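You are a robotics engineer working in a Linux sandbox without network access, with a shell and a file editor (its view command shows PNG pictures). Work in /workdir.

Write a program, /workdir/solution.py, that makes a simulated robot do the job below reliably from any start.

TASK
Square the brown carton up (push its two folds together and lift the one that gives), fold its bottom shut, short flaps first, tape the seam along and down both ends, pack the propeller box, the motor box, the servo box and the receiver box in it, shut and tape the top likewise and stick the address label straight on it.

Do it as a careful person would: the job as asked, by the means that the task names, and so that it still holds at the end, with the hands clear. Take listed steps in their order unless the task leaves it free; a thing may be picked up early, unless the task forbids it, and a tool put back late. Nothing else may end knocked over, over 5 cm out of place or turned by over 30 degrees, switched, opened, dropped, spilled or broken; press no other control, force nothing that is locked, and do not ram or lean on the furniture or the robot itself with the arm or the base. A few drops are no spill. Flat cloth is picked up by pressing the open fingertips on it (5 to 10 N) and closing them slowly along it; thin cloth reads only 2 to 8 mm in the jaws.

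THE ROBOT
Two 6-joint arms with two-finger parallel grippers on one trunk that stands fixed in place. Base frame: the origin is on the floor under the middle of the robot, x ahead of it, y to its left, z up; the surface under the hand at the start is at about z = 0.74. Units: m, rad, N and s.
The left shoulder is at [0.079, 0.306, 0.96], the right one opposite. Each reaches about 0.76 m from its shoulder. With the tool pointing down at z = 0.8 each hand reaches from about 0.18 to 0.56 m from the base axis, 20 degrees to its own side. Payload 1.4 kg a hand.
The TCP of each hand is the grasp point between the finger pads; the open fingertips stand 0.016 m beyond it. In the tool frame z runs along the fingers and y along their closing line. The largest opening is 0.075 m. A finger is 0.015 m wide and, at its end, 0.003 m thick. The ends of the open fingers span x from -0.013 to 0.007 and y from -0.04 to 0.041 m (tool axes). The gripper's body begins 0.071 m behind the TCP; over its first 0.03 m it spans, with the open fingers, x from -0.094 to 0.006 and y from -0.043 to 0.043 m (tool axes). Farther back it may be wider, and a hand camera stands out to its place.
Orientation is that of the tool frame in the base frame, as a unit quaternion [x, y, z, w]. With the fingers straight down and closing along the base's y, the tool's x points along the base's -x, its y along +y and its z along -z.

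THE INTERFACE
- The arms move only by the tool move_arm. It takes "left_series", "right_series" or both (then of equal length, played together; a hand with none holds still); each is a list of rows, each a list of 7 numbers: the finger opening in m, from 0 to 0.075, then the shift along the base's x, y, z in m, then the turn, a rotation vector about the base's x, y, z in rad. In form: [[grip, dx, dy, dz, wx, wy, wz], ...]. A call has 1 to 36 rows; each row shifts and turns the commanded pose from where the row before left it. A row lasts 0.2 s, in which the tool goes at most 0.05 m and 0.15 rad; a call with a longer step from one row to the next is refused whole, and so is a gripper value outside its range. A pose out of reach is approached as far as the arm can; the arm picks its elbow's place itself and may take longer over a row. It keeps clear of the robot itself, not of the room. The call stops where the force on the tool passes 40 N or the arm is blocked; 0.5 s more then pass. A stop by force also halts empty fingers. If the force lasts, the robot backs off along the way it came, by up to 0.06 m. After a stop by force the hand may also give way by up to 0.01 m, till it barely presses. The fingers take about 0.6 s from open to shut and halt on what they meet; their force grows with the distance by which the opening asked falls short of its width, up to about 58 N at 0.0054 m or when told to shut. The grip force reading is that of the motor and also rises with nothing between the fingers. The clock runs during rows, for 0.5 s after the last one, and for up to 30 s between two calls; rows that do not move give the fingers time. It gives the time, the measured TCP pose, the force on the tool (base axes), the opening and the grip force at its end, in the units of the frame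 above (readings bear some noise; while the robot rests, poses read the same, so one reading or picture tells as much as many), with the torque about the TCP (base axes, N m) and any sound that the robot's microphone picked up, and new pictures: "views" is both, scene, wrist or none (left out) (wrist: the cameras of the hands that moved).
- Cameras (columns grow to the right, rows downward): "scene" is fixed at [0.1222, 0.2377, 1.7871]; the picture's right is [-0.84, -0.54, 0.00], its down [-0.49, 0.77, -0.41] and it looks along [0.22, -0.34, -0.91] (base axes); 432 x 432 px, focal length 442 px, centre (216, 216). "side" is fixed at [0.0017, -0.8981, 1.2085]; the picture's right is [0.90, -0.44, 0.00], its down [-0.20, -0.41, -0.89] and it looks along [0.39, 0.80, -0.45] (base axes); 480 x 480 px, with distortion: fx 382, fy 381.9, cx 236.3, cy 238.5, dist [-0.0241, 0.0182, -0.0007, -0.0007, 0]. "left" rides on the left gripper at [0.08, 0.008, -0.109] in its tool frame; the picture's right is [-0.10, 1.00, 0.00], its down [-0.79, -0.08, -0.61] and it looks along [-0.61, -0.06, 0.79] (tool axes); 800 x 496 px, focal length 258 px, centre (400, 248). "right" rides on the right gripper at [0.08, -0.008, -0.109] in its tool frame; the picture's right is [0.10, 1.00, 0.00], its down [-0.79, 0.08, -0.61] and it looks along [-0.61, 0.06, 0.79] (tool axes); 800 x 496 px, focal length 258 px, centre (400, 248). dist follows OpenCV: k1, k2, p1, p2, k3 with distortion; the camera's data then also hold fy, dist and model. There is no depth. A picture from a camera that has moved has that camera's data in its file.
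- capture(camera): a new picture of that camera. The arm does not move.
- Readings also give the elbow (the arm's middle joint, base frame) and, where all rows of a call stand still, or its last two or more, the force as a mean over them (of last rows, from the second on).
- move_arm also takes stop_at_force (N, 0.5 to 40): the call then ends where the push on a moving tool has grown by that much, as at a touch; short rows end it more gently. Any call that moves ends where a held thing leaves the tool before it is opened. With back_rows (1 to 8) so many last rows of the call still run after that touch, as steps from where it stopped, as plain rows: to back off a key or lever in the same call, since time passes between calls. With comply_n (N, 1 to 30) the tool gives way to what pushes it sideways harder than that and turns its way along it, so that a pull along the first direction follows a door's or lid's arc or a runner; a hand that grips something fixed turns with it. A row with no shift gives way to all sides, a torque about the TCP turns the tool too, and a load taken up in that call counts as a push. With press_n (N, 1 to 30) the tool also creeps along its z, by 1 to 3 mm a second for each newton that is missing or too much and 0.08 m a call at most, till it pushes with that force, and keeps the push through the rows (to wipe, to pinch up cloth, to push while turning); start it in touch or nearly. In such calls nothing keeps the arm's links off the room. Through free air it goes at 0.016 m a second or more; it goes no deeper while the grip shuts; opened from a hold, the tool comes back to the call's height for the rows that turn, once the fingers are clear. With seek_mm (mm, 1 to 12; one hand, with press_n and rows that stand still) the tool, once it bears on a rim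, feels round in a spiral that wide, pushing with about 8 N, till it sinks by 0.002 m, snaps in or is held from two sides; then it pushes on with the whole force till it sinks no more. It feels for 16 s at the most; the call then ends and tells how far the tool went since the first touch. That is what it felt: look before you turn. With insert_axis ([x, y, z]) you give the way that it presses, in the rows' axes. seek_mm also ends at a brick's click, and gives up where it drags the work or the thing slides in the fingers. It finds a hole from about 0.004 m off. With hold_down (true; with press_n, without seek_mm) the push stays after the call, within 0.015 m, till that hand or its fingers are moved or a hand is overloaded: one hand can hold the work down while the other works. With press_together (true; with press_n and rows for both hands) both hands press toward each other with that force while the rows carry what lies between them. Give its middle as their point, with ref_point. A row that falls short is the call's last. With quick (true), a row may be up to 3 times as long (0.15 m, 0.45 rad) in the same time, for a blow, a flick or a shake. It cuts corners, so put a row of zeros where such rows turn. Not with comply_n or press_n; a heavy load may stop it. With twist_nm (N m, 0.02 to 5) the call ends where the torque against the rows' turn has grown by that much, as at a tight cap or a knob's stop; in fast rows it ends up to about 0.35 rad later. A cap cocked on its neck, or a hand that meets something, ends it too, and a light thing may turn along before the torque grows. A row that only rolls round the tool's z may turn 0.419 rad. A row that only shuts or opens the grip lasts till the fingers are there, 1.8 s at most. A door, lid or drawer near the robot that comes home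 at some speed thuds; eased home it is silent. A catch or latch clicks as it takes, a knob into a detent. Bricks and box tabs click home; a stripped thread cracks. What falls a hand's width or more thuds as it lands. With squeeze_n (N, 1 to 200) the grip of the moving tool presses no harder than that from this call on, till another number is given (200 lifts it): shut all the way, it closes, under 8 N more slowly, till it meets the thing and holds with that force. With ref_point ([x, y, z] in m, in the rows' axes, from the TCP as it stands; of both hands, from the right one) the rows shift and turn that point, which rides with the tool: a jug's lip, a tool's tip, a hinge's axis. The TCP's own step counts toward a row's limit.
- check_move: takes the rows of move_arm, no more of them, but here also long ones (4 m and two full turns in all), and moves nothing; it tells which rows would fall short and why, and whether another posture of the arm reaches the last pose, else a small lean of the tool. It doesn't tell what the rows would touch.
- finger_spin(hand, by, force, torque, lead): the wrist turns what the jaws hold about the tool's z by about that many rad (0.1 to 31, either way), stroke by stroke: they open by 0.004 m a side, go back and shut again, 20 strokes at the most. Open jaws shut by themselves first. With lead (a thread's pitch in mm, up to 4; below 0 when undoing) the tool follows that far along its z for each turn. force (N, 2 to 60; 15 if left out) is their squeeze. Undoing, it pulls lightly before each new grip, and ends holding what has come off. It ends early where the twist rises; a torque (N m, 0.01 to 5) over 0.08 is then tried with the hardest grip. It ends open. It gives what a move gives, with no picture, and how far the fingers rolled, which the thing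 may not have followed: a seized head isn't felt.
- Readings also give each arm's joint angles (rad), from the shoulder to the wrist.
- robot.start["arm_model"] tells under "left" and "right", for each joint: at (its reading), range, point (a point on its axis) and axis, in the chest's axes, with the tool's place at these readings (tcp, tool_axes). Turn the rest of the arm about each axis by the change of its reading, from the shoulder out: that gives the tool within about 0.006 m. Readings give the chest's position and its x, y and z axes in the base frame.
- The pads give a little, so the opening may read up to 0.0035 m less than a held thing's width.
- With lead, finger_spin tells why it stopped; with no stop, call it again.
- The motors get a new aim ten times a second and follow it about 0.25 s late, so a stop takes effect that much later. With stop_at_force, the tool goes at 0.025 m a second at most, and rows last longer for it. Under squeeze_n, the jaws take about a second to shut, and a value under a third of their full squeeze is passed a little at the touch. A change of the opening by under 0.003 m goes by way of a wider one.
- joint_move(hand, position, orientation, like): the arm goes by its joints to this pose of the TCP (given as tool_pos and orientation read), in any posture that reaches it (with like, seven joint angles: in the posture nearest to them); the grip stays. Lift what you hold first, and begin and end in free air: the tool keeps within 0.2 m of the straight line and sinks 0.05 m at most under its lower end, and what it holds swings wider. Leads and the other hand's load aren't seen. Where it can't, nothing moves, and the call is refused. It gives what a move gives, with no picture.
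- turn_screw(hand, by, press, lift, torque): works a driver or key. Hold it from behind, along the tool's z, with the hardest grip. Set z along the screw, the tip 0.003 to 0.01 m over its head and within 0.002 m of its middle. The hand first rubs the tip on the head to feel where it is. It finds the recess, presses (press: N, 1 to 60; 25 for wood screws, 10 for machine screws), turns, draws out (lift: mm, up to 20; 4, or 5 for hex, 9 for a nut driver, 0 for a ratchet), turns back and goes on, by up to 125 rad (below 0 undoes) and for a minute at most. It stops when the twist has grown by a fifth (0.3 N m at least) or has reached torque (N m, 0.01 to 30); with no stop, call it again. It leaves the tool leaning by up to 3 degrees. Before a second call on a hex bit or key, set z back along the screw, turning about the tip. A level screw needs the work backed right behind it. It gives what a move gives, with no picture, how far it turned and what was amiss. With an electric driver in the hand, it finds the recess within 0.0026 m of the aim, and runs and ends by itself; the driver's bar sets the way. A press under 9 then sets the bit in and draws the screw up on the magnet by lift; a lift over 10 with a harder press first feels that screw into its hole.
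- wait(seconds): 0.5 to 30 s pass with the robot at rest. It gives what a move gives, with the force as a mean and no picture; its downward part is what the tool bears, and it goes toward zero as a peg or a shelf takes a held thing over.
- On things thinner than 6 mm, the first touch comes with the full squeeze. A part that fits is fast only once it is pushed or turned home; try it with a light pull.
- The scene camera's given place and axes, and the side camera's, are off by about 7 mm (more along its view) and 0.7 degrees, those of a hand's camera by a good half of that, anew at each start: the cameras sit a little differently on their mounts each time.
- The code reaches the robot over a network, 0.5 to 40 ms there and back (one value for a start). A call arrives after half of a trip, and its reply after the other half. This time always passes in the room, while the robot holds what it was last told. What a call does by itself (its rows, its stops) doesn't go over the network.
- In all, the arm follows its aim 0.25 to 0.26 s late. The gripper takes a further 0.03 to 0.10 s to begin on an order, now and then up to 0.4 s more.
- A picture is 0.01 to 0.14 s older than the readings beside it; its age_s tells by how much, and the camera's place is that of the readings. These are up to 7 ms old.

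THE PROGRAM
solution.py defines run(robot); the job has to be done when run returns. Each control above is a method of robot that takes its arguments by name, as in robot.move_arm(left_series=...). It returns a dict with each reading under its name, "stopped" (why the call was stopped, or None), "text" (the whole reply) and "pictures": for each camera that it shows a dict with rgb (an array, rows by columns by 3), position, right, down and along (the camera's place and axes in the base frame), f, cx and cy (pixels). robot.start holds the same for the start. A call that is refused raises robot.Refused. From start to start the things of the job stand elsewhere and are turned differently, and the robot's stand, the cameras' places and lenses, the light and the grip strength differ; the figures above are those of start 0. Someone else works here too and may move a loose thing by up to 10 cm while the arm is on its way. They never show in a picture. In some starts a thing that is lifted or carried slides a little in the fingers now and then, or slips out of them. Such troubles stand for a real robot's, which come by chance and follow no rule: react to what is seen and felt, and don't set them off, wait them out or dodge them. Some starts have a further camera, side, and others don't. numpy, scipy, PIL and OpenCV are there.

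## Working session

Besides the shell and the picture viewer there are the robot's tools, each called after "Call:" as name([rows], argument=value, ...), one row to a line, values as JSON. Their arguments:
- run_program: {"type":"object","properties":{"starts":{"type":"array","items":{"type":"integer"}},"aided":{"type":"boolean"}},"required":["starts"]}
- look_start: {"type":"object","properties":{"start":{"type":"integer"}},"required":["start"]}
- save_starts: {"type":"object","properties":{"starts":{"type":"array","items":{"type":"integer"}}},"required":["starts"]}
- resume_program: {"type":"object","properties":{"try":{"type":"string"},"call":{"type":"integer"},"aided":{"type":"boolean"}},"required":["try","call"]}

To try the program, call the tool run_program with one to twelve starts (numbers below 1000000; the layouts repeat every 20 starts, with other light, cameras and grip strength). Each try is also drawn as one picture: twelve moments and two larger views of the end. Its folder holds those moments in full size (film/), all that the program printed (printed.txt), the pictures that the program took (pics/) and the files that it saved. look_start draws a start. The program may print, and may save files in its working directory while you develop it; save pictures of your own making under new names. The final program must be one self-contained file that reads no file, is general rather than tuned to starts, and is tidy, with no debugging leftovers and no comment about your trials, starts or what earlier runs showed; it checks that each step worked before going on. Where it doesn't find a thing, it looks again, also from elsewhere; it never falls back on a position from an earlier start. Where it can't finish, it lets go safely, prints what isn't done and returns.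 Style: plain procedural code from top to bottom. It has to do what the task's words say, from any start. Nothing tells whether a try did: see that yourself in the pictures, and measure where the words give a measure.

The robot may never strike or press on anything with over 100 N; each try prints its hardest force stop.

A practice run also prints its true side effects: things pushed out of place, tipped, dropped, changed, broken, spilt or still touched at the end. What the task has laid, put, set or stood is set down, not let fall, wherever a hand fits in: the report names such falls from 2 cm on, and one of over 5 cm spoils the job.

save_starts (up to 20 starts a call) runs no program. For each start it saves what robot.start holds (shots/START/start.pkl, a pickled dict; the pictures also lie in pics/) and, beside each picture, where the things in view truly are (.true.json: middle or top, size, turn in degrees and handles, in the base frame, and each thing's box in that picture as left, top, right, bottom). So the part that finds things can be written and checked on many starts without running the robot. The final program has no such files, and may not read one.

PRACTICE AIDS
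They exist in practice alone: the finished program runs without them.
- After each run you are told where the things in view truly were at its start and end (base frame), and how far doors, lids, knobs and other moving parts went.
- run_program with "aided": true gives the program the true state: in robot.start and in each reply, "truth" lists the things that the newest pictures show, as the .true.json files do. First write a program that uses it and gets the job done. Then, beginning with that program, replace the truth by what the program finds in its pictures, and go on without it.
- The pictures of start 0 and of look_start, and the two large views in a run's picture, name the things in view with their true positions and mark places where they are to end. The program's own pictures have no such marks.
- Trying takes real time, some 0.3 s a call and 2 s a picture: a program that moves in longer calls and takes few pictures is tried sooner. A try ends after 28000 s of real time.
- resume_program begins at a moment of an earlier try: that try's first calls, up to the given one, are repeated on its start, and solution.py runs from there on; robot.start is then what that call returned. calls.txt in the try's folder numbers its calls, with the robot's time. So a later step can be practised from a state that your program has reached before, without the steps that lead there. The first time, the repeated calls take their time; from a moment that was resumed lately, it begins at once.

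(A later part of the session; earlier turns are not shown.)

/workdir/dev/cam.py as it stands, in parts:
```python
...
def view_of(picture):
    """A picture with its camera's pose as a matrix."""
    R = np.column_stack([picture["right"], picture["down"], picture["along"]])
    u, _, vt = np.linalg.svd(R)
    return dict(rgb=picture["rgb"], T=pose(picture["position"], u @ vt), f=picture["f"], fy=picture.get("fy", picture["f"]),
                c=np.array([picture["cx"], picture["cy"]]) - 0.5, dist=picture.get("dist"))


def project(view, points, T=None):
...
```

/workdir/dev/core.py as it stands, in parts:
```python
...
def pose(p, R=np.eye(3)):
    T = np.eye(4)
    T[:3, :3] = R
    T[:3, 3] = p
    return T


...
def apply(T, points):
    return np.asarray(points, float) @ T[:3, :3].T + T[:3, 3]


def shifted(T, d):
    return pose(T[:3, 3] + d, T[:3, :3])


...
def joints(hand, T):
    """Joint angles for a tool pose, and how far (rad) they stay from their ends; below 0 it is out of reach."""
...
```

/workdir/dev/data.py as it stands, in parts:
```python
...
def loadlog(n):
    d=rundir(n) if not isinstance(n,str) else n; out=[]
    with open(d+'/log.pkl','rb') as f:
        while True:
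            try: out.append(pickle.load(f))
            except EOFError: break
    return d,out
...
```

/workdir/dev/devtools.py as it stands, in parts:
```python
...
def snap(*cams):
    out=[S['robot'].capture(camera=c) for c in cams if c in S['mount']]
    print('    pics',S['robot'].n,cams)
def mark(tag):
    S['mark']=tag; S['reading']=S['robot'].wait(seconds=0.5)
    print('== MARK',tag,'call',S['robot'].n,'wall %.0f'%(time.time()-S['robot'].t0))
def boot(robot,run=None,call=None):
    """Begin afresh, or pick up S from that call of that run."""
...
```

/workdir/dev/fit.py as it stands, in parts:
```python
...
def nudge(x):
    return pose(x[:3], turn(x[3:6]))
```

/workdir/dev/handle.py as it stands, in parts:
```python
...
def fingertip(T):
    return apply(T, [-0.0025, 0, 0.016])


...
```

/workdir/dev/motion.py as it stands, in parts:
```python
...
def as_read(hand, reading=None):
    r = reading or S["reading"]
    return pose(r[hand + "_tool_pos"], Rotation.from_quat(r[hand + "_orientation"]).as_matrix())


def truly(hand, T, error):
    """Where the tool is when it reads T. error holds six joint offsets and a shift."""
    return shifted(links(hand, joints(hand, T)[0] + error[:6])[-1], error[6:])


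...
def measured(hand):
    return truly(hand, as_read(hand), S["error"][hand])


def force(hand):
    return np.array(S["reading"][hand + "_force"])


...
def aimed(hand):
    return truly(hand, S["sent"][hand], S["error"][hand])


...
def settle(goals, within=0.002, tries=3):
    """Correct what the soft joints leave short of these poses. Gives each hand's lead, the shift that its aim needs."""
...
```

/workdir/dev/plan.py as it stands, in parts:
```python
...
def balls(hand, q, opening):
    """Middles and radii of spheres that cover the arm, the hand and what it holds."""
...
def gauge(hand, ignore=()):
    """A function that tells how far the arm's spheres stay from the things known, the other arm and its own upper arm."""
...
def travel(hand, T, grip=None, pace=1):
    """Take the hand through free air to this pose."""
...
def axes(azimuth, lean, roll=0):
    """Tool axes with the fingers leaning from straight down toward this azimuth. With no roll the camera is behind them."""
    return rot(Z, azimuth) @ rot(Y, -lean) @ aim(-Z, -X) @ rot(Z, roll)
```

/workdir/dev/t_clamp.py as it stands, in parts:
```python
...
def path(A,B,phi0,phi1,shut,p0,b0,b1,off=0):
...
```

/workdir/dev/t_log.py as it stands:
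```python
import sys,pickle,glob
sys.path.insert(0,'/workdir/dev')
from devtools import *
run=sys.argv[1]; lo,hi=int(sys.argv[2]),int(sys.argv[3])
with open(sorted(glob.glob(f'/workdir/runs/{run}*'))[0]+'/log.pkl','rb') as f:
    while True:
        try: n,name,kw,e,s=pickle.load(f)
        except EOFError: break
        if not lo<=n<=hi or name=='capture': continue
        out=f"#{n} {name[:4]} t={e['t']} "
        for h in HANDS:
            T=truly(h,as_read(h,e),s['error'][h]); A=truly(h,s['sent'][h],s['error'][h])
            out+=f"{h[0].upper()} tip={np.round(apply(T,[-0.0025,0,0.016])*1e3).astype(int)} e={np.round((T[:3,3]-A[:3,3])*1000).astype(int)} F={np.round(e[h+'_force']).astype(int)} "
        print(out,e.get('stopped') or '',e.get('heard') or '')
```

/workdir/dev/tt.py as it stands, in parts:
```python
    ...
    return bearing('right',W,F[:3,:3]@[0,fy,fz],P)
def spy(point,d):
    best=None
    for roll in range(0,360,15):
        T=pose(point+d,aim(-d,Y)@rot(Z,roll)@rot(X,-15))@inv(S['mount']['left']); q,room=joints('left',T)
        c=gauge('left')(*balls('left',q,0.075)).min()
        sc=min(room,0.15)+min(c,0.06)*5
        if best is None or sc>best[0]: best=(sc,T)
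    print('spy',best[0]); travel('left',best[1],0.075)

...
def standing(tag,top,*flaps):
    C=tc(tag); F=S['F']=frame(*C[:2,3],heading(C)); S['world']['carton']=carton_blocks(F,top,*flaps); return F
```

View /workdir/tmp/m.png

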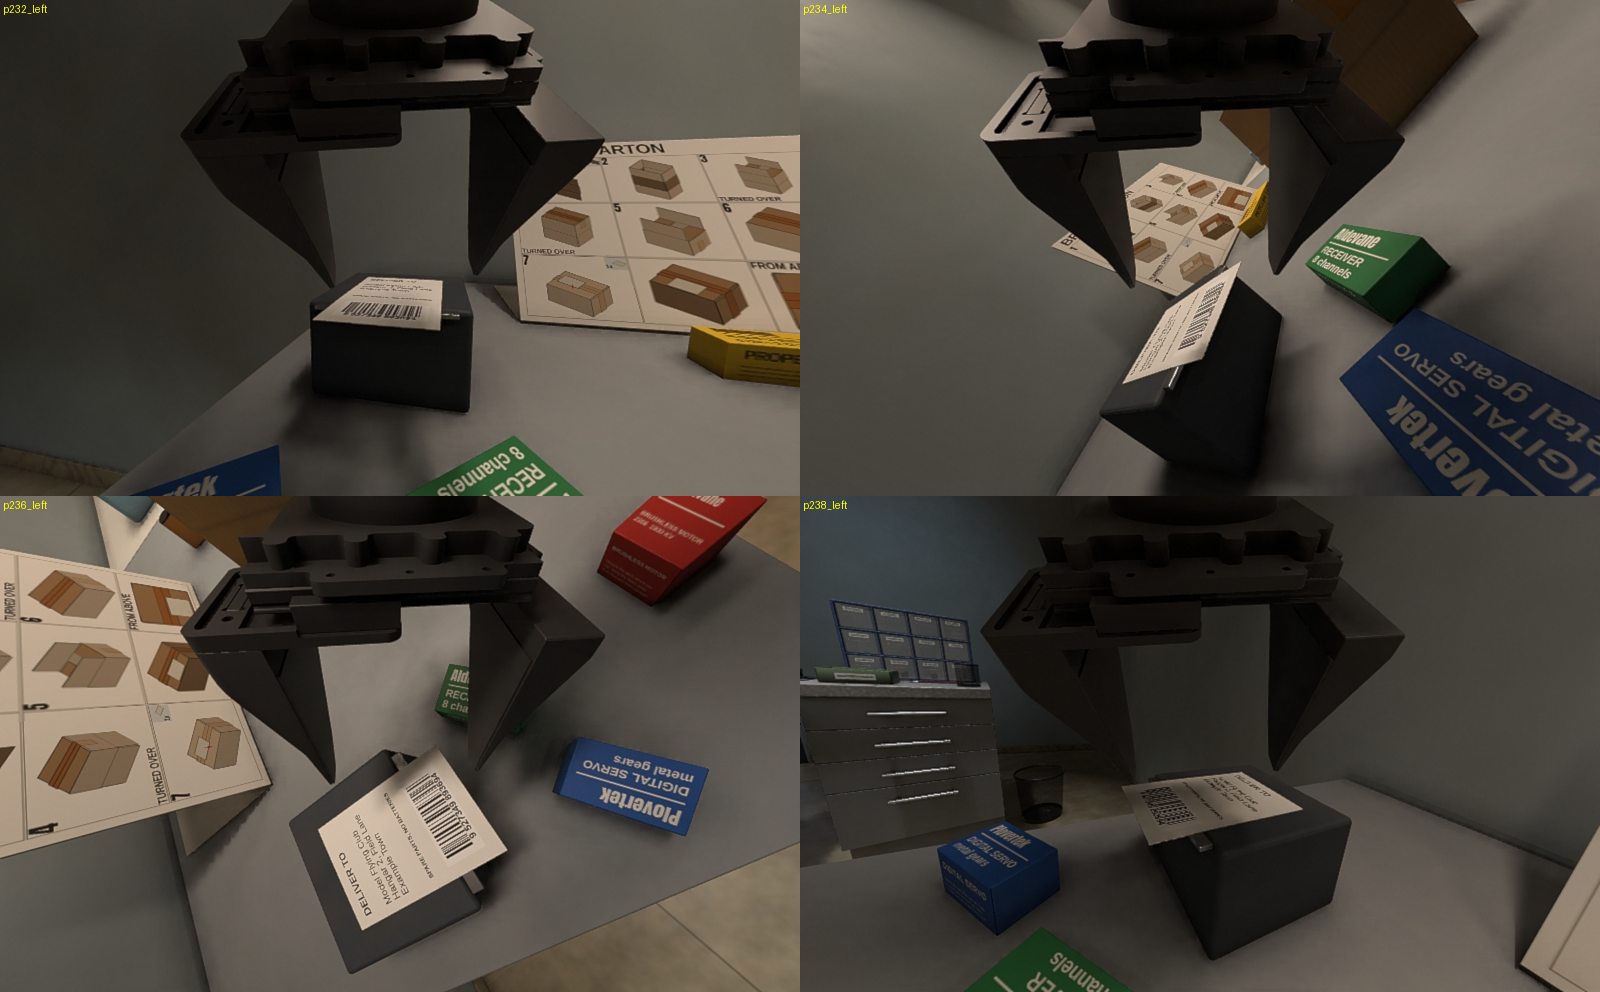

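View /workdir/runs/062_start2/film.png

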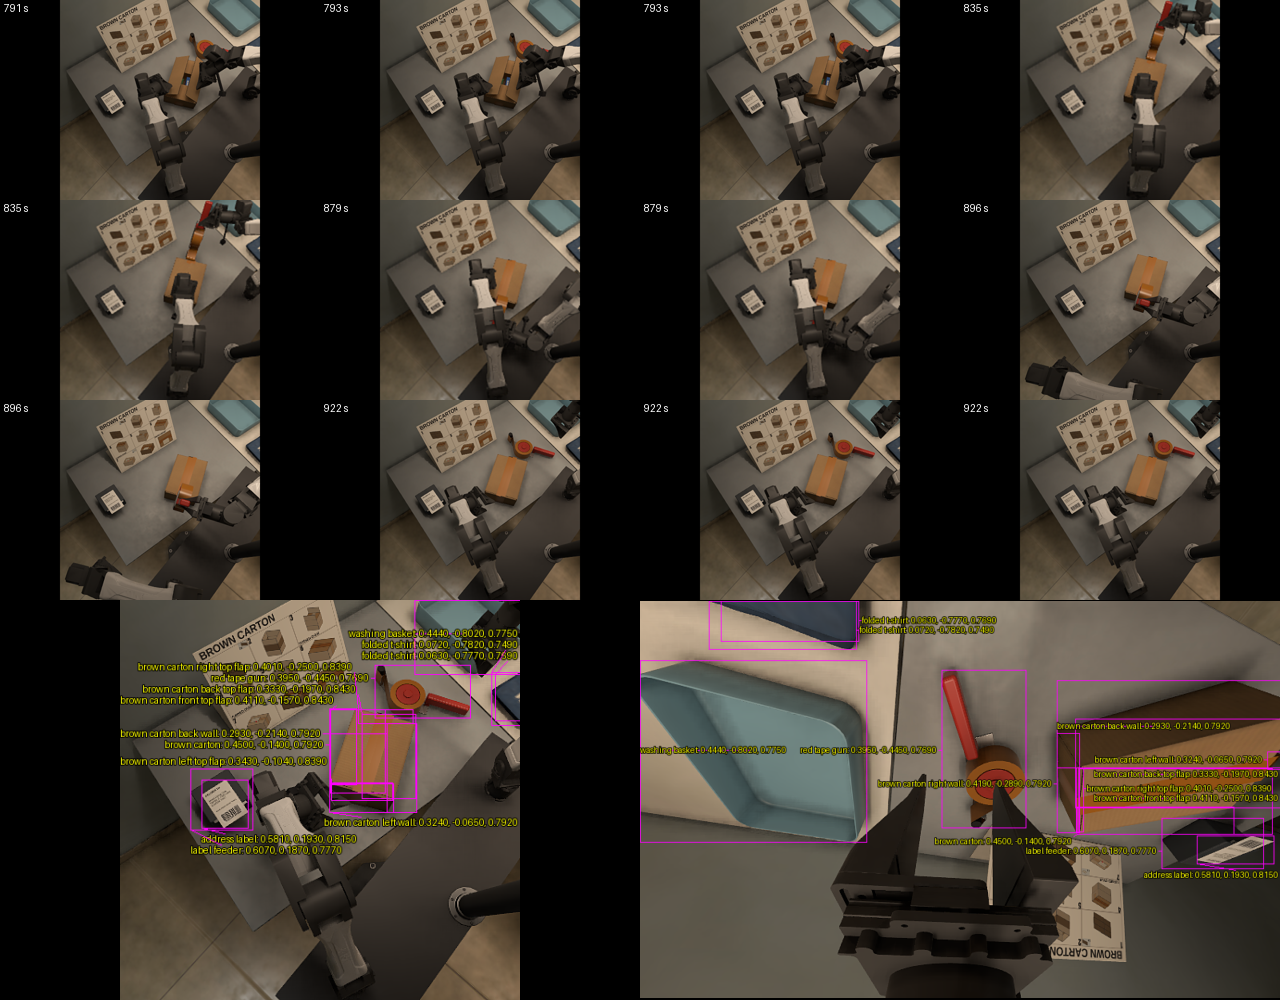

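```bash
cd /workdir; python3 - <<'E'
s=open('dev/tt.py').read()
s=s.replace("def spy(point,d):","def spy(point,d,h='left'):").replace("inv(S['mount']['left']); q,room=joints('left',T)","inv(S['mount'][h]); q,room=joints(h,T)").replace("gauge('left')(*balls('left',q,0.075))","gauge(h)(*balls(h,q,0.075))").replace("travel('left',best[1],0.075)","travel(h,best[1],0.075)")
open('dev/tt.py','w').write(s)
E
cat > solution.py <<'E'
import sys; sys.path.insert(0,'/workdir/dev')
from tt import *
def lab(tag,*cams):
    snap(*cams); t=[t for t in S['truth'] if 'label' in t['name']]; print(tag,[(u['centre'],u['yaw'],u['tilt'],u['foot_top_z']) for u in t],fingertip(measured('left')).round(3),gap('left'),force('left'))
def run(robot):
    boot(robot,'062',558); robot=S['robot']; robot.quiet=True; top=0.1045
    F=standing('taped',top,90,90,90,90)
    spy(np.array([0.72,-0.22,0.82]),np.array([-0.15,0.035,0.12]),'right'); snap('right')
    L=pose([0.581,0.193,0.815],rot(Z,-13))
    spy(np.array([0.54,0.19,0.83]),np.array([0.0,-0.22,0.06]),'right')
    at=lambda x,z,b=25: L@tip([x-0.04,0,z],axes(0,90-b,90))
    travel('left',at(-0.04,0.005),0.03); lead=settle({'left':at(-0.04,0.005)})['left']
    go('left',shifted(at(0,0),lead),speed=0.05); lead=settle({'left':at(0,0)})['left']; lab('at','right','left')
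    go('left',aimed('left'),grip=0,squeeze_n=200); lab('shut','right'); mark('pinched')
    for x,z in ((0.002,0.012),(0.006,0.025),(0.014,0.045),(0.022,0.065),(0.025,0.085),(0.0,0.11)):
        go('left',shifted(at(x,z),lead),speed=0.03); lab((x,z),'right')
    mark('peeled'); lab('end','side','left','scene')
E
python3 dev/dry.py 062 558
```

```text
   tight travel spy run {'right room': '(-0.03, 12)'}
   tight travel spy run {'right room': '(-0.024, 12)'}
   tight go run <module> {'left label feeder': '(0.006, 0)'}
   tight go run <module> {'left label feeder': '(0.007, 12)'}
dry run ok, t = 941.5
```

```bash
cd /workdir; ls runs | tail -3; sed -i "s/np.array(\[-0.15,0.035,0.12\])/np.array([-0.22,0.05,0.17])/" solution.py; cat solution.py | head -12; python3 dev/dry.py 062 558
```

```text
060_start2
061_start2
062_start2
import sys; sys.path.insert(0,'/workdir/dev')
from tt import *
def lab(tag,*cams):
    snap(*cams); t=[t for t in S['truth'] if 'label' in t['name']]; print(tag,[(u['centre'],u['yaw'],u['tilt'],u['foot_top_z']) for u in t],fingertip(measured('left')).round(3),gap('left'),force('left'))
def run(robot):
    boot(robot,'062',558); robot=S['robot']; robot.quiet=True; top=0.1045
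    F=standing('taped',top,90,90,90,90)
    spy(np.array([0.72,-0.22,0.82]),np.array([-0.22,0.05,0.17]),'right'); snap('right')
    L=pose([0.581,0.193,0.815],rot(Z,-13))
    spy(np.array([0.54,0.19,0.83]),np.array([0.0,-0.22,0.06]),'right')
    at=lambda x,z,b=25: L@tip([x-0.04,0,z],axes(0,90-b,90))
    travel('left',at(-0.04,0.005),0.03); lead=settle({'left':at(-0.04,0.005)})['left']
   tight go run <module> {'left label feeder': '(0.006, 0)'}
   tight go run <module> {'left label feeder': '(0.007, 12)'}
dry run ok, t = 940.1
```

Call:
resume_program(try="062_start2", call=558, aided=true)

```text
start 2: the program ran to its end; ended at 947 s after 32 calls; force stops 0; side effects: none; picture: runs/063_start2/film.png
truly, at the start (base frame, m): brown carton middle [0.401, -0.038, 0.742], turned -103.0 degrees; propeller box middle [0.577, -0.165, 0.757], turned -105.0 degrees; brown carton inside top [0.357, -0.029, 0.828], turned -103.0 degrees; motor box middle [0.305, 0.18, 0.76], turned 82.0 degrees; servo box middle [0.456, 0.267, 0.758], turned -66.0 degrees; receiver box middle [0.465, 0.155, 0.753], turned 115.0 degrees; address label middle [0.581, 0.193, 0.815], turned -103.0 degrees; brown carton back bottom flap middle [0.272, -0.184, 0.752], turned to 0.0 degrees (shut 90.0, open 0.0); brown carton back wall middle [0.364, -0.204, 0.752], turned to 178.0 degrees (shut 90.0, open 0.0); brown carton front bottom flap middle [0.309, -0.018, 0.742], turned to 0.0 degrees (shut 90.0, open 0.0); brown carton right bottom flap middle [0.268, -0.219, 0.745], turned to -0.0 degrees (shut 90.0, open 0.0); brown carton left bottom flap middle [0.321, 0.016, 0.749], turned to 0.0 degrees (shut 90.0, open 0.0); brown carton right wall middle [0.356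, -0.239, 0.745], turned to 2.0 degrees (shut 90.0, open 0.0); brown carton left wall middle [0.409, -0.004, 0.749], turned to 2.0 degrees (shut 90.0, open 0.0); brown carton back top flap middle [0.455, -0.225, 0.752], turned to 0.0 degrees (shut 90.0, open 0.0); brown carton front top flap middle [0.493, -0.059, 0.742], turned to 0.0 degrees (shut 90.0, open 0.0)
truly, at the end (base frame, m): address label middle [0.581, 0.193, 0.815], turned -103.0 degrees; label feeder middle [0.607, 0.187, 0.777], turned -103.0 degrees; brown carton left wall middle [0.325, -0.065, 0.792], turned to 87.8 degrees (shut 90.0, open 0.0); brown carton left top flap middle [0.343, -0.104, 0.839], turned to 90.0 degrees (shut 90.0, open 0.0); brown carton front top flap middle [0.411, -0.157, 0.843], turned to 90.3 degrees (shut 90.0, open 0.0); brown carton front bottom flap middle [0.411, -0.157, 0.742], turned to 90.0 degrees (shut 90.0, open 0.0); brown carton back top flap middle [0.333, -0.197, 0.843], turned to 90.2 degrees (shut 90.0, open 0.0); brown carton right top flap middle [0.401, -0.25, 0.839], turned to 90.0 degrees (shut 90.0, open 0.0); carton leaflet middle [0.747, -0.203, 0.873], turned -103.0 degrees; brown carton back wall middle [0.293, -0.214, 0.792], turned to 92.2 degrees (shut 90.0, open 0.0); brown carton right wall middle [0.419, -0.289, 0.792], turned to 87.8 degrees (shut 90.0, open 0.0)
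truly, parts that move: brown carton back bottom flap turns from 90 (shut) to 0 (open) degrees: 0 at the start, 0 to 0 on the way, 0 at the end; brown carton back wall turns from 90 (shut) to 0 (open) degrees: 178 at the start, 92.2 to 178 on the way, 92.2 at the end; brown carton front bottom flap turns from 90 (shut) to 0 (open) degrees: 0 at the start, 0 to 90 on the way, 90 at the end; brown carton right bottom flap turns from 90 (shut) to 0 (open) degrees: -0 at the start, -0 to 89.8 on the way, 89.7 at the end; brown carton left bottom flap turns from 90 (shut) to 0 (open) degrees: 0 at the start, 0 to 0 on the way, 0 at the end; brown carton right wall turns from 90 (shut) to 0 (open) degrees: 2 at the start, 2 to 87.8 on the way, 87.8 at the end; brown carton left wall turns from 90 (shut) to 0 (open) degrees: 2 at the start, 2 to 87.8 on the way, 87.8 at the end; brown carton back top flap turns from 90 (shut) to 0 (open) degrees: 0 at the start, 0 to 90.3 on the way, 90.2 at the end
```

```bash
cd /workdir; dev/V 3 640 all
```

```text
resumed; off by [array([-0.1, -0.1,  0. ]), array([-0.7,  0.1, -0.6])]
       taped at [ 0.372 -0.177  0.052] yaw 23.8 phi 0.1 side 0.0 BT=90 BW=92 FT=90 LT=90 RT=90 RW=88
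spy 0.4176005350664389
spy 0.44999999999999996
at [([0.581, 0.193, 0.815], -103.0, 0, [0.814, 0.816]), ([0.607, 0.187, 0.777], -103.0, 0, [0.74, 0.815])] [0.546 0.201 0.825] 0.0294 [-2.9  1.   9.1]
shut [([0.581, 0.193, 0.815], -103.0, 0, [0.814, 0.816]), ([0.607, 0.187, 0.777], -103.0, 0, [0.74, 0.815])] [0.541 0.203 0.811] 0.0002 [-0.4  0.6  3.3]
== MARK pinched call 574 wall 21
(0.002, 0.012) [([0.581, 0.193, 0.815], -103.0, 0, [0.814, 0.816]), ([0.607, 0.187, 0.777], -103.0, 0, [0.74, 0.815])] [0.54  0.204 0.813] 0.0002 [ 0.5 -1.3 -2. ]
(0.006, 0.025) [([0.581, 0.193, 0.815], -103.0, 0, [0.814, 0.816]), ([0.607, 0.187, 0.777], -103.0, 0, [0.74, 0.815])] [0.539 0.204 0.818] 0.0002 [-0.5  0.3 -2.4]
(0.014, 0.045) [([0.581, 0.193, 0.815], -103.0, 0, [0.814, 0.816]), ([0.607, 0.187, 0.777], -103.0, 0, [0.74, 0.815])] [0.547 0.202 0.838] 0.0002 [ 0.1 -0.4 -2.2]
(0.022, 0.065) [([0.581, 0.193, 0.815], -103.0, 0, [0.814, 0.816]), ([0.607, 0.187, 0.777], -103.0, 0, [0.74, 0.815])] [0.555 0.2   0.858] 0.0002 [-0.4  0.6 -2.6]
(0.025, 0.085) [([0.581, 0.193, 0.815], -103.0, 0, [0.814, 0.816]), ([0.607, 0.187, 0.777], -103.0, 0, [0.74, 0.815])] [0.558 0.199 0.878] 0.0002 [-0.1 -0.6 -3.1]
(0.0, 0.11) [([0.581, 0.193, 0.815], -103.0, 0, [0.814, 0.816]), ([0.607, 0.187, 0.777], -103.0, 0, [0.74, 0.815])] [0.535 0.204 0.904] 0.0002 [ 2.5 -1.9 -2.5]
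== MARK peeled call 587 wall 35
end [([0.581, 0.193, 0.815], -103.0, 0, [0.814, 0.816]), ([0.607, 0.187, 0.777], -103.0, 0, [0.74, 0.815])] [0.535 0.204 0.903] 0.0002 [ 2.1 -0.3 -2.4]
(1920, 2712)
```

View /workdir/tmp/m.png

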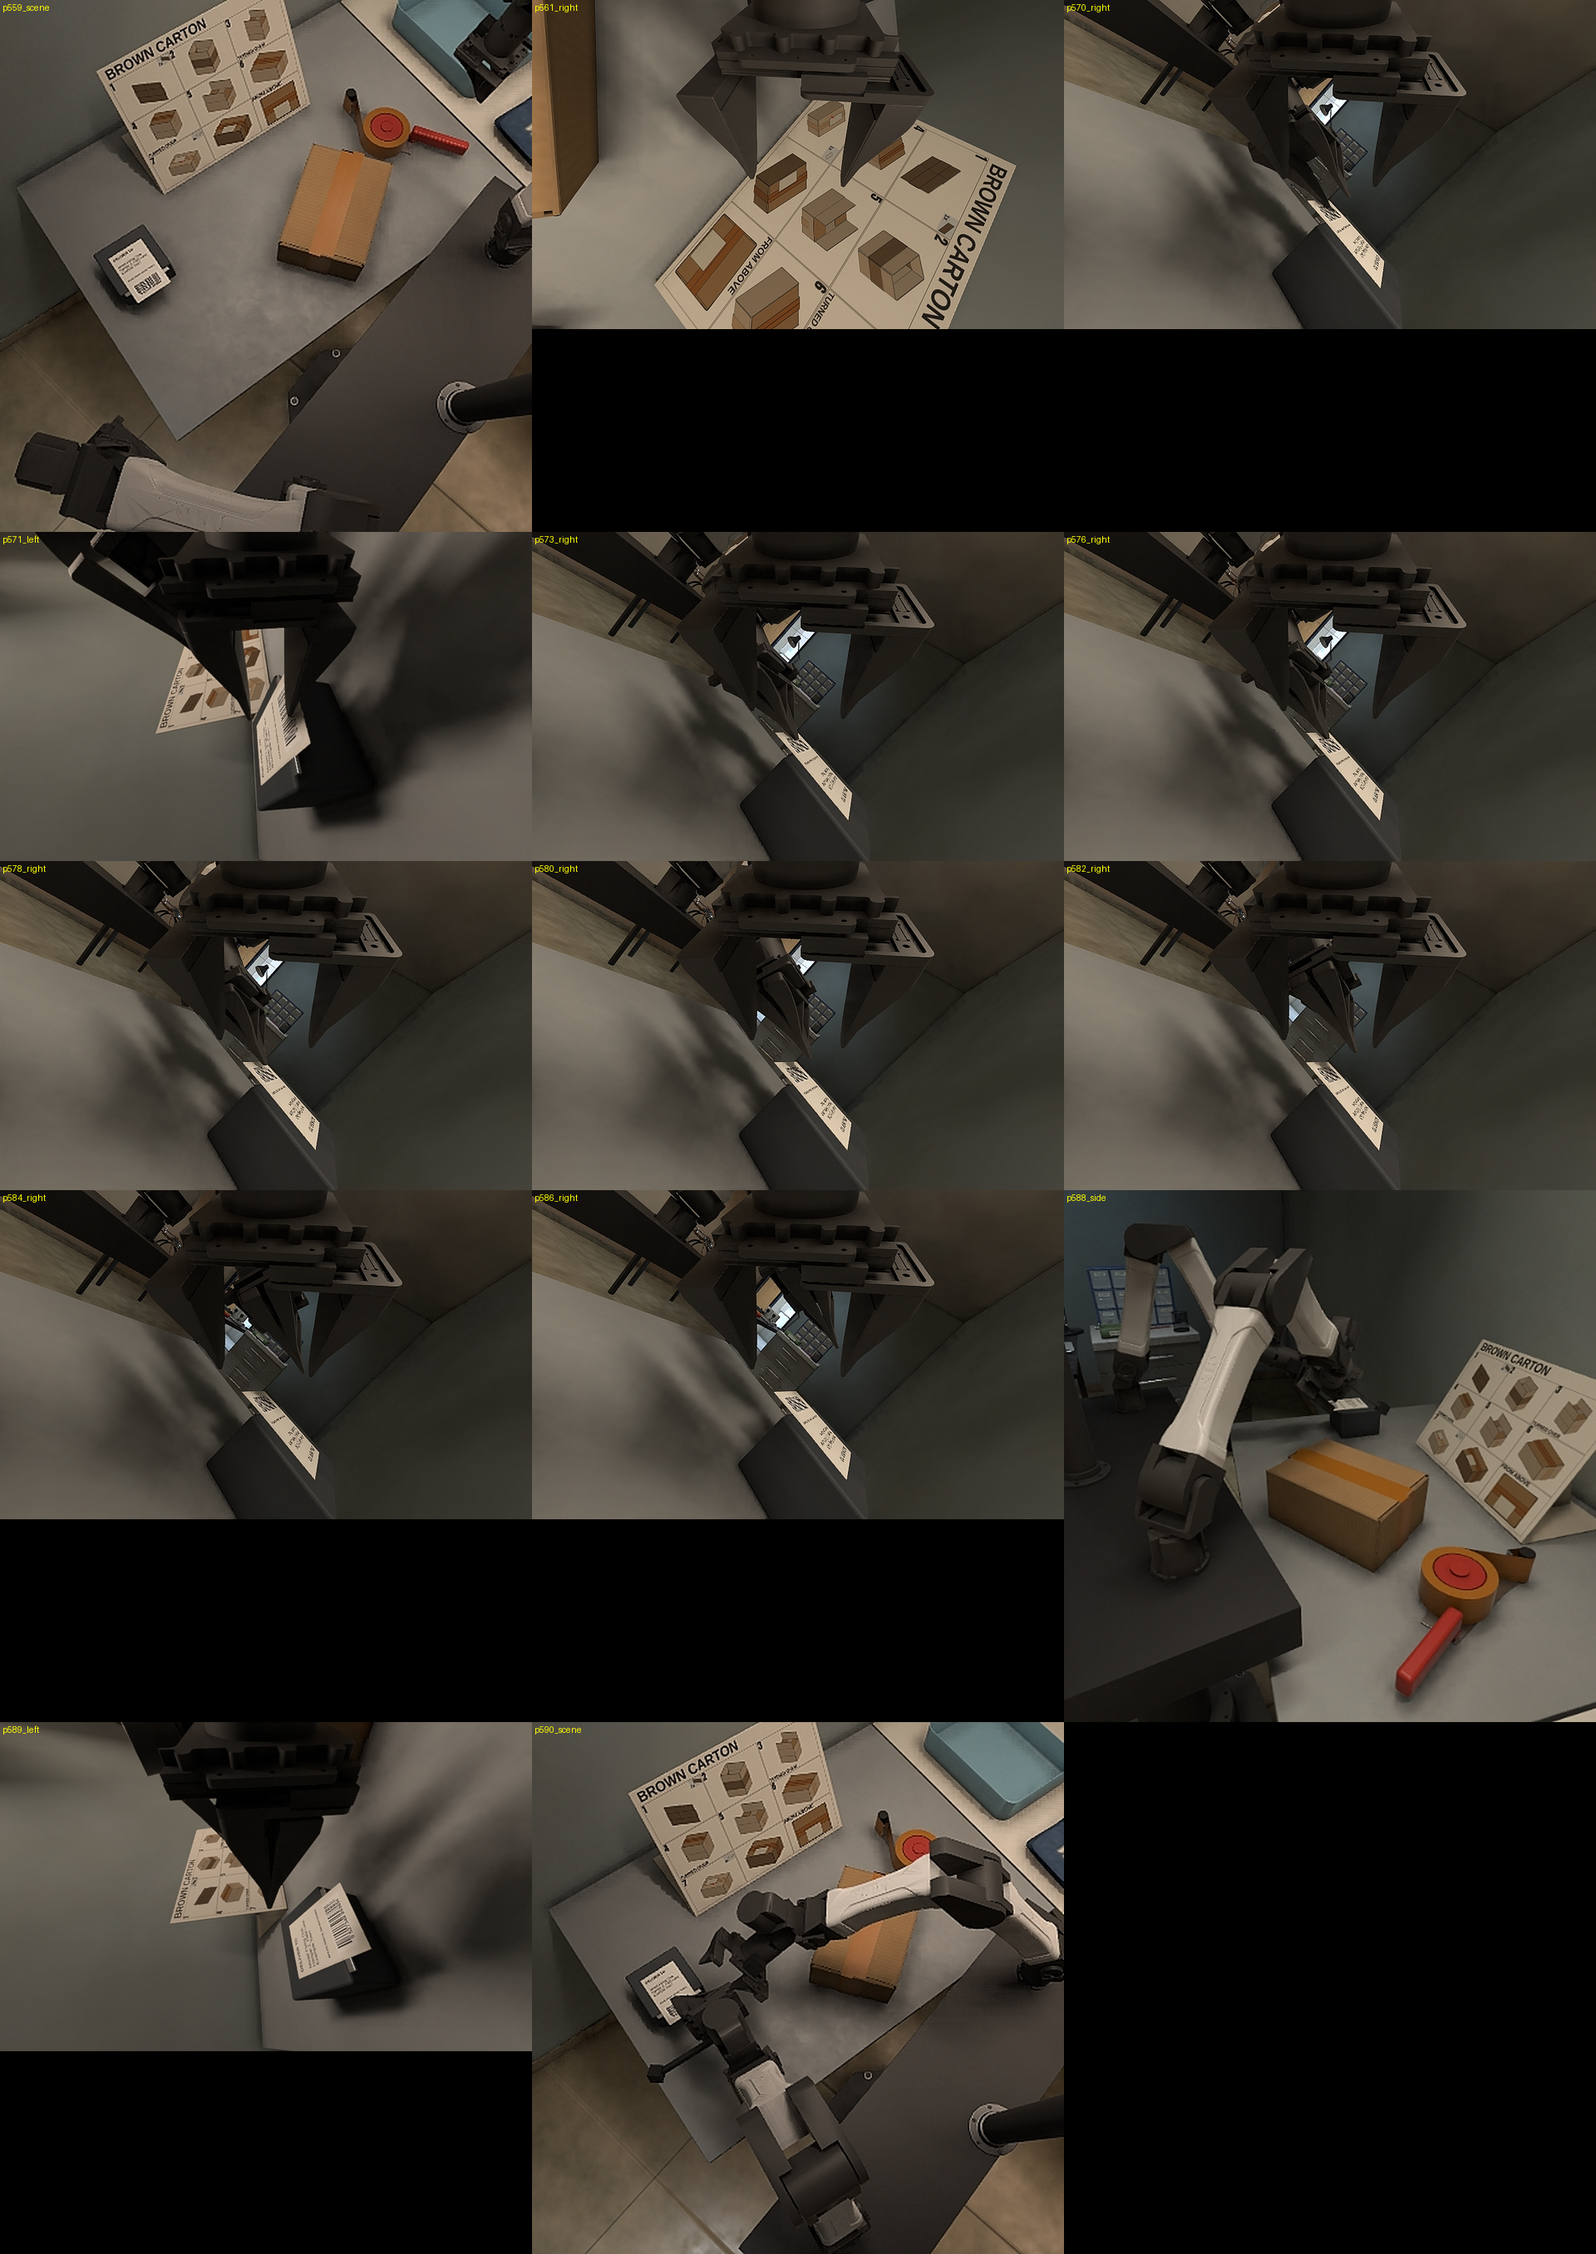

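```bash
cd /workdir; cat dev/rect.py dev/rd.py dev/data.py; python3 - <<'E'
import cv2,numpy as np
im=cv2.imread('/workdir/runs/063_start2/p561_right.png')[::-1,::-1].copy()
a=cv2.resize(cv2.rotate(im[200:496,170:600],cv2.ROTATE_90_COUNTERCLOCKWISE),None,fx=2.6,fy=2.6,interpolation=cv2.INTER_CUBIC)
b=cv2.resize(cv2.imread('/workdir/runs/063_start2/p589_left.png')[::-1,::-1][220:440,390:590].copy(),None,fx=4,fy=4,interpolation=cv2.INTER_CUBIC)
M=np.zeros((max(a.shape[0],b.shape[0]),a.shape[1]+b.shape[1],3),np.uint8); M[:a.shape[0],:a.shape[1]]=a; M[:b.shape[0],a.shape[1]:]=b
cv2.imwrite('/workdir/tmp/m.png',M)
E
```

```text
"""rect.py RUN call:cam:face ... rectified faces (left,right,up) of the true carton, 2 px a mm, ticks each cm."""
import sys,pickle,glob
sys.path.insert(0,'/workdir/dev')
from devtools import *
from handle import *
d=sorted(glob.glob(f'/workdir/runs/{sys.argv[1]}*'))[0]; log={}
with open(d+'/log.pkl','rb') as f:
    while True:
        try: e=pickle.load(f); log[e[0]]=e
        except EOFError: break
out=[]
for a in sys.argv[2:]:
    n,cam,face=a.split(':'); n=int(n); _,_,_,e,s=log[n]; S.update(s)
    v=view_of(dict(e['pictures'][cam],rgb=cv2.imread(f'{d}/p{n:03d}_{cam}.png')))
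    if cam in HANDS:
        r=next(log[k][3] for k in range(n,0,-1) if cam+'_tool_pos' in log[k][3]); v['T']=truly(cam,as_read(cam,r),s['error'][cam])@s['mount'][cam]
    else: v['T']=s['mount'][cam]
    C=carton_from(max((log[k][3].get('truth',[]) for k in range(n-2,n+3) if k in log),key=len))
    F=frame(*C[:2,3],heading(C),C[2,3]+0.054)
    u,w=np.meshgrid(np.arange(-130,130,.5)/1e3,np.arange(-30,130,.5)/1e3)
    P={'left':np.dstack([-u,0*u+END,-w]),'right':np.dstack([u,0*u-END,-w]),'up':np.dstack([-(w-0.05)*1.25,-u,0*u])}[face]
    im=np.clip(sample(v['rgb'],project(v,apply(F,P))).astype(float)*(2.2 if face!='up' else 1),0,255).astype(np.uint8)
    for k in range(0,11): cv2.line(im,(170,60+20*k),(180+10*(k%5==0),60+20*k),(255,255,255))
    out.append(im)
cv2.imwrite('/workdir/tmp/m.png',np.hstack(out))
import sys
from data import *
from motion import *
d,L=loadlog(int(sys.argv[1])); a,b=int(sys.argv[2]),int(sys.argv[3])
for k,name,kw,e,s in L:
    if a<=k<=b and name=='move_arm':
        out=f'#{k} t={e["t"]} '
        for h in HANDS:
            T=truly(h,tool(e,h),s['error'][h]); A=truly(h,s['sent'][h],s['error'][h])
            out+=f"{h[0].upper()} p={T[:3,3].round(3)} e={np.round((T[:3,3]-A[:3,3])*1000).astype(int)} r={np.degrees(rotvec(T[:3,:3]@A[:3,:3].T)).round().astype(int)} F={np.round(e[h+'_force']).astype(int)} "
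        print(out,e['stopped'] or '',e.get('heard',''))
import pickle,glob,json
from cam import *
np.set_printoptions(precision=4, suppress=True, linewidth=200)
def rundir(n): return sorted(glob.glob(f'/workdir/runs/{n:03d}_*'))[0] if n else sorted(glob.glob('/workdir/runs/*'))[-1]
def loadlog(n):
    d=rundir(n) if not isinstance(n,str) else n; out=[]
    with open(d+'/log.pkl','rb') as f:
        while True:
            try: out.append(pickle.load(f))
            except EOFError: break
    return d,out
def views(n,cams=None):
    """(call, camera, view, last reading, truth)"""
    d,L=loadlog(n); last=None; truth=None
    for k,name,kw,e,aims in L:
        if 't' in e: last=e
        truth=e.get('truth',truth)
        for c,p in e['pictures'].items():
            if cams and c not in cams: continue
            im=cv2.imread(f'{d}/p{k:03d}_{c}.png')
            if im is None: continue
            yield k,c,view_of(dict(p,rgb=im[...,::-1].copy())),last,truth
def shot(i):
    d=pickle.load(open(f'/workdir/shots/{i}/start.pkl','rb')); T={}
    for f in glob.glob(f'/workdir/shots/{i}/pics/*.true.json'):
        for t in json.load(open(f))['things']: T[t['name']]=t
    return d,T
def tool(r,h): return pose(r[h+'_tool_pos'],Rotation.from_quat(r[h+'_orientation']).as_matrix())
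def draw(img,view,segs,col=(0,255,0),s=1,T=None):
    for a,b in segs:
        P=np.linspace(a,b,8); TT=view['T'] if T is None else T
        ok=((P-TT[:3,3])@TT[:3,2])>0.01
        p=(project(view,P,T)+0.5)*s-0.5
        for i in range(7):
            if ok[i] and ok[i+1] and abs(p[i:i+2]).max()<1e4: cv2.line(img,tuple((p[i]*16).astype(int)),tuple((p[i+1]*16).astype(int)),col,1,cv2.LINE_AA,4)
def big(view,s): return np.ascontiguousarray(cv2.resize(view['rgb'],None,fx=s,fy=s,interpolation=cv2.INTER_CUBIC))
def save(img,name='m'): cv2.imwrite(f'/workdir/tmp/{name}.png',img[...,::-1])
def tile(ims,cols,w):
    ims=[cv2.resize(i,(w,int(i.shape[0]*w/i.shape[1])),interpolation=cv2.INTER_AREA) for i in ims]; rows=[]
    for k in range(0,len(ims),cols):
        r=ims[k:k+cols]; h=max(i.shape[0] for i in r); R=np.zeros((h,w*cols,3),np.uint8)
        for j,i in enumerate(r): R[:i.shape[0],j*w:(j+1)*w]=i
        rows.append(R)
    return np.vstack(rows)
def boxsegs(lo,hi,T=np.eye(4)):
    c=apply(T,[[ (lo,hi)[i][0],(lo,hi)[j][1],(lo,hi)[k][2]] for i in(0,1) for j in(0,1) for k in(0,1)])
    return [(c[a],c[b]) for a in range(8) for b in range(a) if bin(a^b).count('1')==1]
```

View /workdir/tmp/m.png

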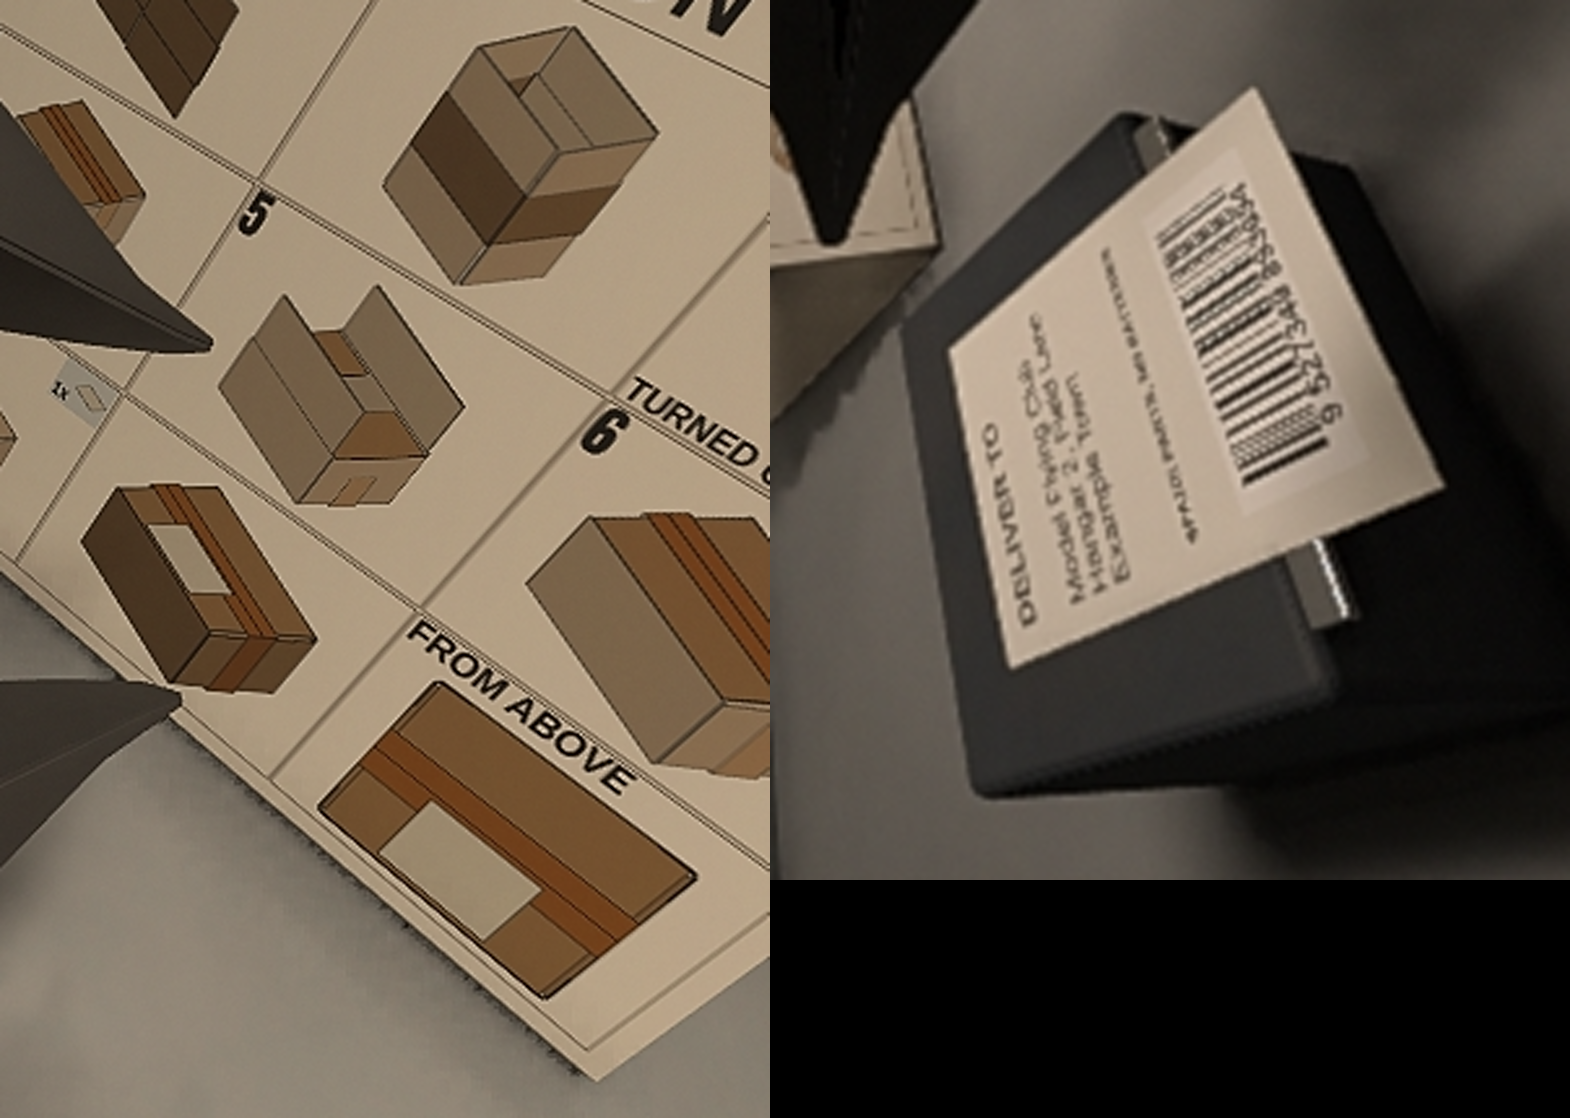

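```bash
cd /workdir; python3 - <<'E'
import sys; sys.path.insert(0,'/workdir/dev')
from tt import *
import data
d,Lg=data.loadlog(63)
for k,name,kw,e,s in Lg:
    if 't' in e and name!='capture': last=e
    if k==589: break
S.update(s); v=view_of(dict(e['pictures']['left'],rgb=None)); M=truly('left',as_read('left',last),s['error']['left']); v['T']=M@s['mount']['left']
z=np.array([(1255,87),(1446,487),(1010,668),(948,350)],float); px=np.c_[799-(390+(z[:,0]-770+.5)/4-.5),495-(220+(z[:,1]+.5)/4-.5)]
L=pose([0.581,0.193,0.815],rot(Z,-13)); P=np.array([[-0.057,-0.038,0],[-0.057,0.038,0],[0.057,0.038,0],[0.057,-0.038,0]])
print(project(v,apply(L,P)).round(),px.round())
r=least_squares(lambda x:(project(v,apply(L@nudge(x),P))-px).ravel(),np.zeros(6)); print(r.x[:3]*1e3,np.degrees(r.x[3:]),r.fun.round(1))
r=least_squares(lambda x:(project(v,apply(L@nudge(np.r_[x[:3],0,0,x[3]]),P))-px).ravel(),np.zeros(4)); print(r.x[:3]*1e3,np.degrees(r.x[3:]),r.fun.round(1))
print(joints('left',M), s['error'])
E
python3 dev/t_log.py 063 562 575
```

```text
[[292. 255.]
 [247. 155.]
 [353. 112.]
 [368. 190.]] [[288. 254.]
 [240. 154.]
 [349. 108.]
 [365. 188.]]
[-1.1789  2.114  -2.7324] [ 0.4021 -0.0039  0.8377] [ 0.  0. -0. -0.  0.  0. -0. -0.]
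[-1.0139  2.0303 -2.8762] [0.7809] [ 0.3 -0.  -0.2 -0.1 -0.2  0.1  0.2  0.1]
(array([-0.3178,  0.3048,  2.418 , -0.7116,  0.0858,  1.5292]), np.float64(0.5297825076808358)) {'left': array([ 0.0065,  0.0147, -0.008 ,  0.0207,  0.0069, -0.023 ,  0.0015, -0.0001,  0.0013]), 'right': array([-0.007 , -0.0053,  0.0042,  0.0093,  0.0051, -0.0003,  0.0029, -0.002 , -0.0021])}
#562 move t=926.0 L tip=[277 420 963] e=[ 2  0 -2] F=[0 0 0] R tip=[528 116 867] e=[ 8 -4 -3] F=[ 0  0 -2]   
#563 move t=929.8 L tip=[498 210 810] e=[-4 -1 -9] F=[0 1 2] R tip=[524 119 868] e=[ 4 -2 -2] F=[ 0  0 -1]   
#564 move t=930.7 L tip=[506 210 826] e=[-2 -2 -4] F=[0 0 2] R tip=[524 119 868] e=[ 4 -1 -2] F=[ 1  0 -2]   
#565 move t=931.5 L tip=[504 211 821] e=[-1 -1 -4] F=[0 0 3] R tip=[524 119 868] e=[ 4 -1 -2] F=[ 1  0 -1]   
#566 move t=933.0 L tip=[546 204 827] e=[2 0 7] F=[-2  0  2] R tip=[524 119 869] e=[ 4 -1 -2] F=[ 0  0 -2]   
#567 move t=933.7 L tip=[547 201 826] e=[ 6 -1 16] F=[-2  1  6] R tip=[524 119 869] e=[ 4 -1 -2] F=[ 1  1 -3]   
#568 move t=934.5 L tip=[546 201 825] e=[ 9 -2 23] F=[-1  2  8] R tip=[524 119 869] e=[ 4 -1 -2] F=[ 1  0 -1]   
#569 move t=935.2 L tip=[546 201 825] e=[12 -3 30] F=[-3  1  9] R tip=[524 119 869] e=[ 4 -1 -1] F=[ 1 -1 -2]   
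#572 move t=936.3 L tip=[541 203 811] e=[ 7 -1 17] F=[0 1 3] R tip=[524 119 869] e=[ 4 -1 -1] F=[ 0 -1 -1]   
#574 wait t=937.4 L tip=[541 203 811] e=[ 7 -1 17] F=[0 0 3] R tip=[524 119 870] e=[ 4 -1 -1] F=[ 0  0 -1]   
#575 move t=938.5 L tip=[540 204 813] e=[4 0 7] F=[ 0 -1 -2] R tip=[524 119 870] e=[ 4 -1 -1] F=[ 0  0 -2]   
```

```bash
cd /workdir; cat > solution.py <<'E'
import sys; sys.path.insert(0,'/workdir/dev')
from tt import *
def lab(tag,*cams):
    snap(*cams); t=[t for t in S['truth'] if 'address' in t['name']]; print(tag,[(u['centre'],u['yaw'],u['tilt'],u['foot_top_z']) for u in t],fingertip(measured('left')).round(3),gap('left'),force('left'))
def run(robot):
    boot(robot,'062',558); robot=S['robot']; robot.quiet=True; top=0.1045
    F=standing('taped',top,90,90,90,90)
    L=pose([0.58,0.195,0.812],rot(Z,-13))
    spy(np.array([0.56,0.19,0.83]),np.array([0.0,-0.22,0.06]),'right')
    at=lambda x,z,b=15: L@tip([x-0.04,0,z],axes(0,90-b,90))
    travel('left',at(-0.045,0),0.05); lead=settle({'left':at(-0.045,0)})['left']; lab('before','left')
    go('left',shifted(at(-0.002,0),lead),speed=0.05); lead=settle({'left':at(0,0)})['left']; lab('at','right','left')
    go('left',aimed('left'),grip=0,squeeze_n=200); lab('shut','right'); mark('pinched')
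    for x,z in ((0.002,0.012),(0.006,0.025),(0.014,0.045),(0.022,0.065),(0.025,0.085),(0.0,0.11)):
        go('left',shifted(at(x,z),lead),speed=0.03); lab((x,z),'right')
    mark('peeled'); lab('end','left')
E
python3 dev/dry.py 062 558
```

```text
resumed; off by [array([0., 0., 0.]), array([0., 0., 0.])]
    pics 559 ('scene',)
       taped at [ 0.371 -0.177  0.052] yaw 23.9 phi 0.1 side 0.0 BT=90 BW=92 FT=90 LT=90 RT=90 RW=88
spy 0.4240925040174283
#560 t=923.9 R e=[0 0 0] a=0.0 F=[ 0  0 -1] g=0.075  {'right hand out of reach, approached as far as the arm can': 'row 3 (row 3: joint 6 at its end (1 is at the shoulder); short by 0.008 m and 0.017 rad)'}

Traceback (most recent call last):
  File "/workdir/dev/dry.py", line 42, in <module>
    runpy.run_path('/workdir/solution.py')['run'](Fake()); print('dry run ok, t =',S['reading']['t'],file=out)
    ~~~~~~~~~~~~~~~~~~~~~~~~~~~~~~~~~~~~~~~~~~~~~^^^^^^^^
  File "/workdir/solution.py", line 11, in run
    travel('left',at(-0.045,0),0.05); lead=settle({'left':at(-0.045,0)})['left']; lab('before','left')
    ~~~~~~^^^^^^^^^^^^^^^^^^^^^^^^^^
  File "/workdir/dev/plan.py", line 94, in travel
    raise Trouble(f"the {hand} hand finds no free way")
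motion.Trouble: the left hand finds no free way
```

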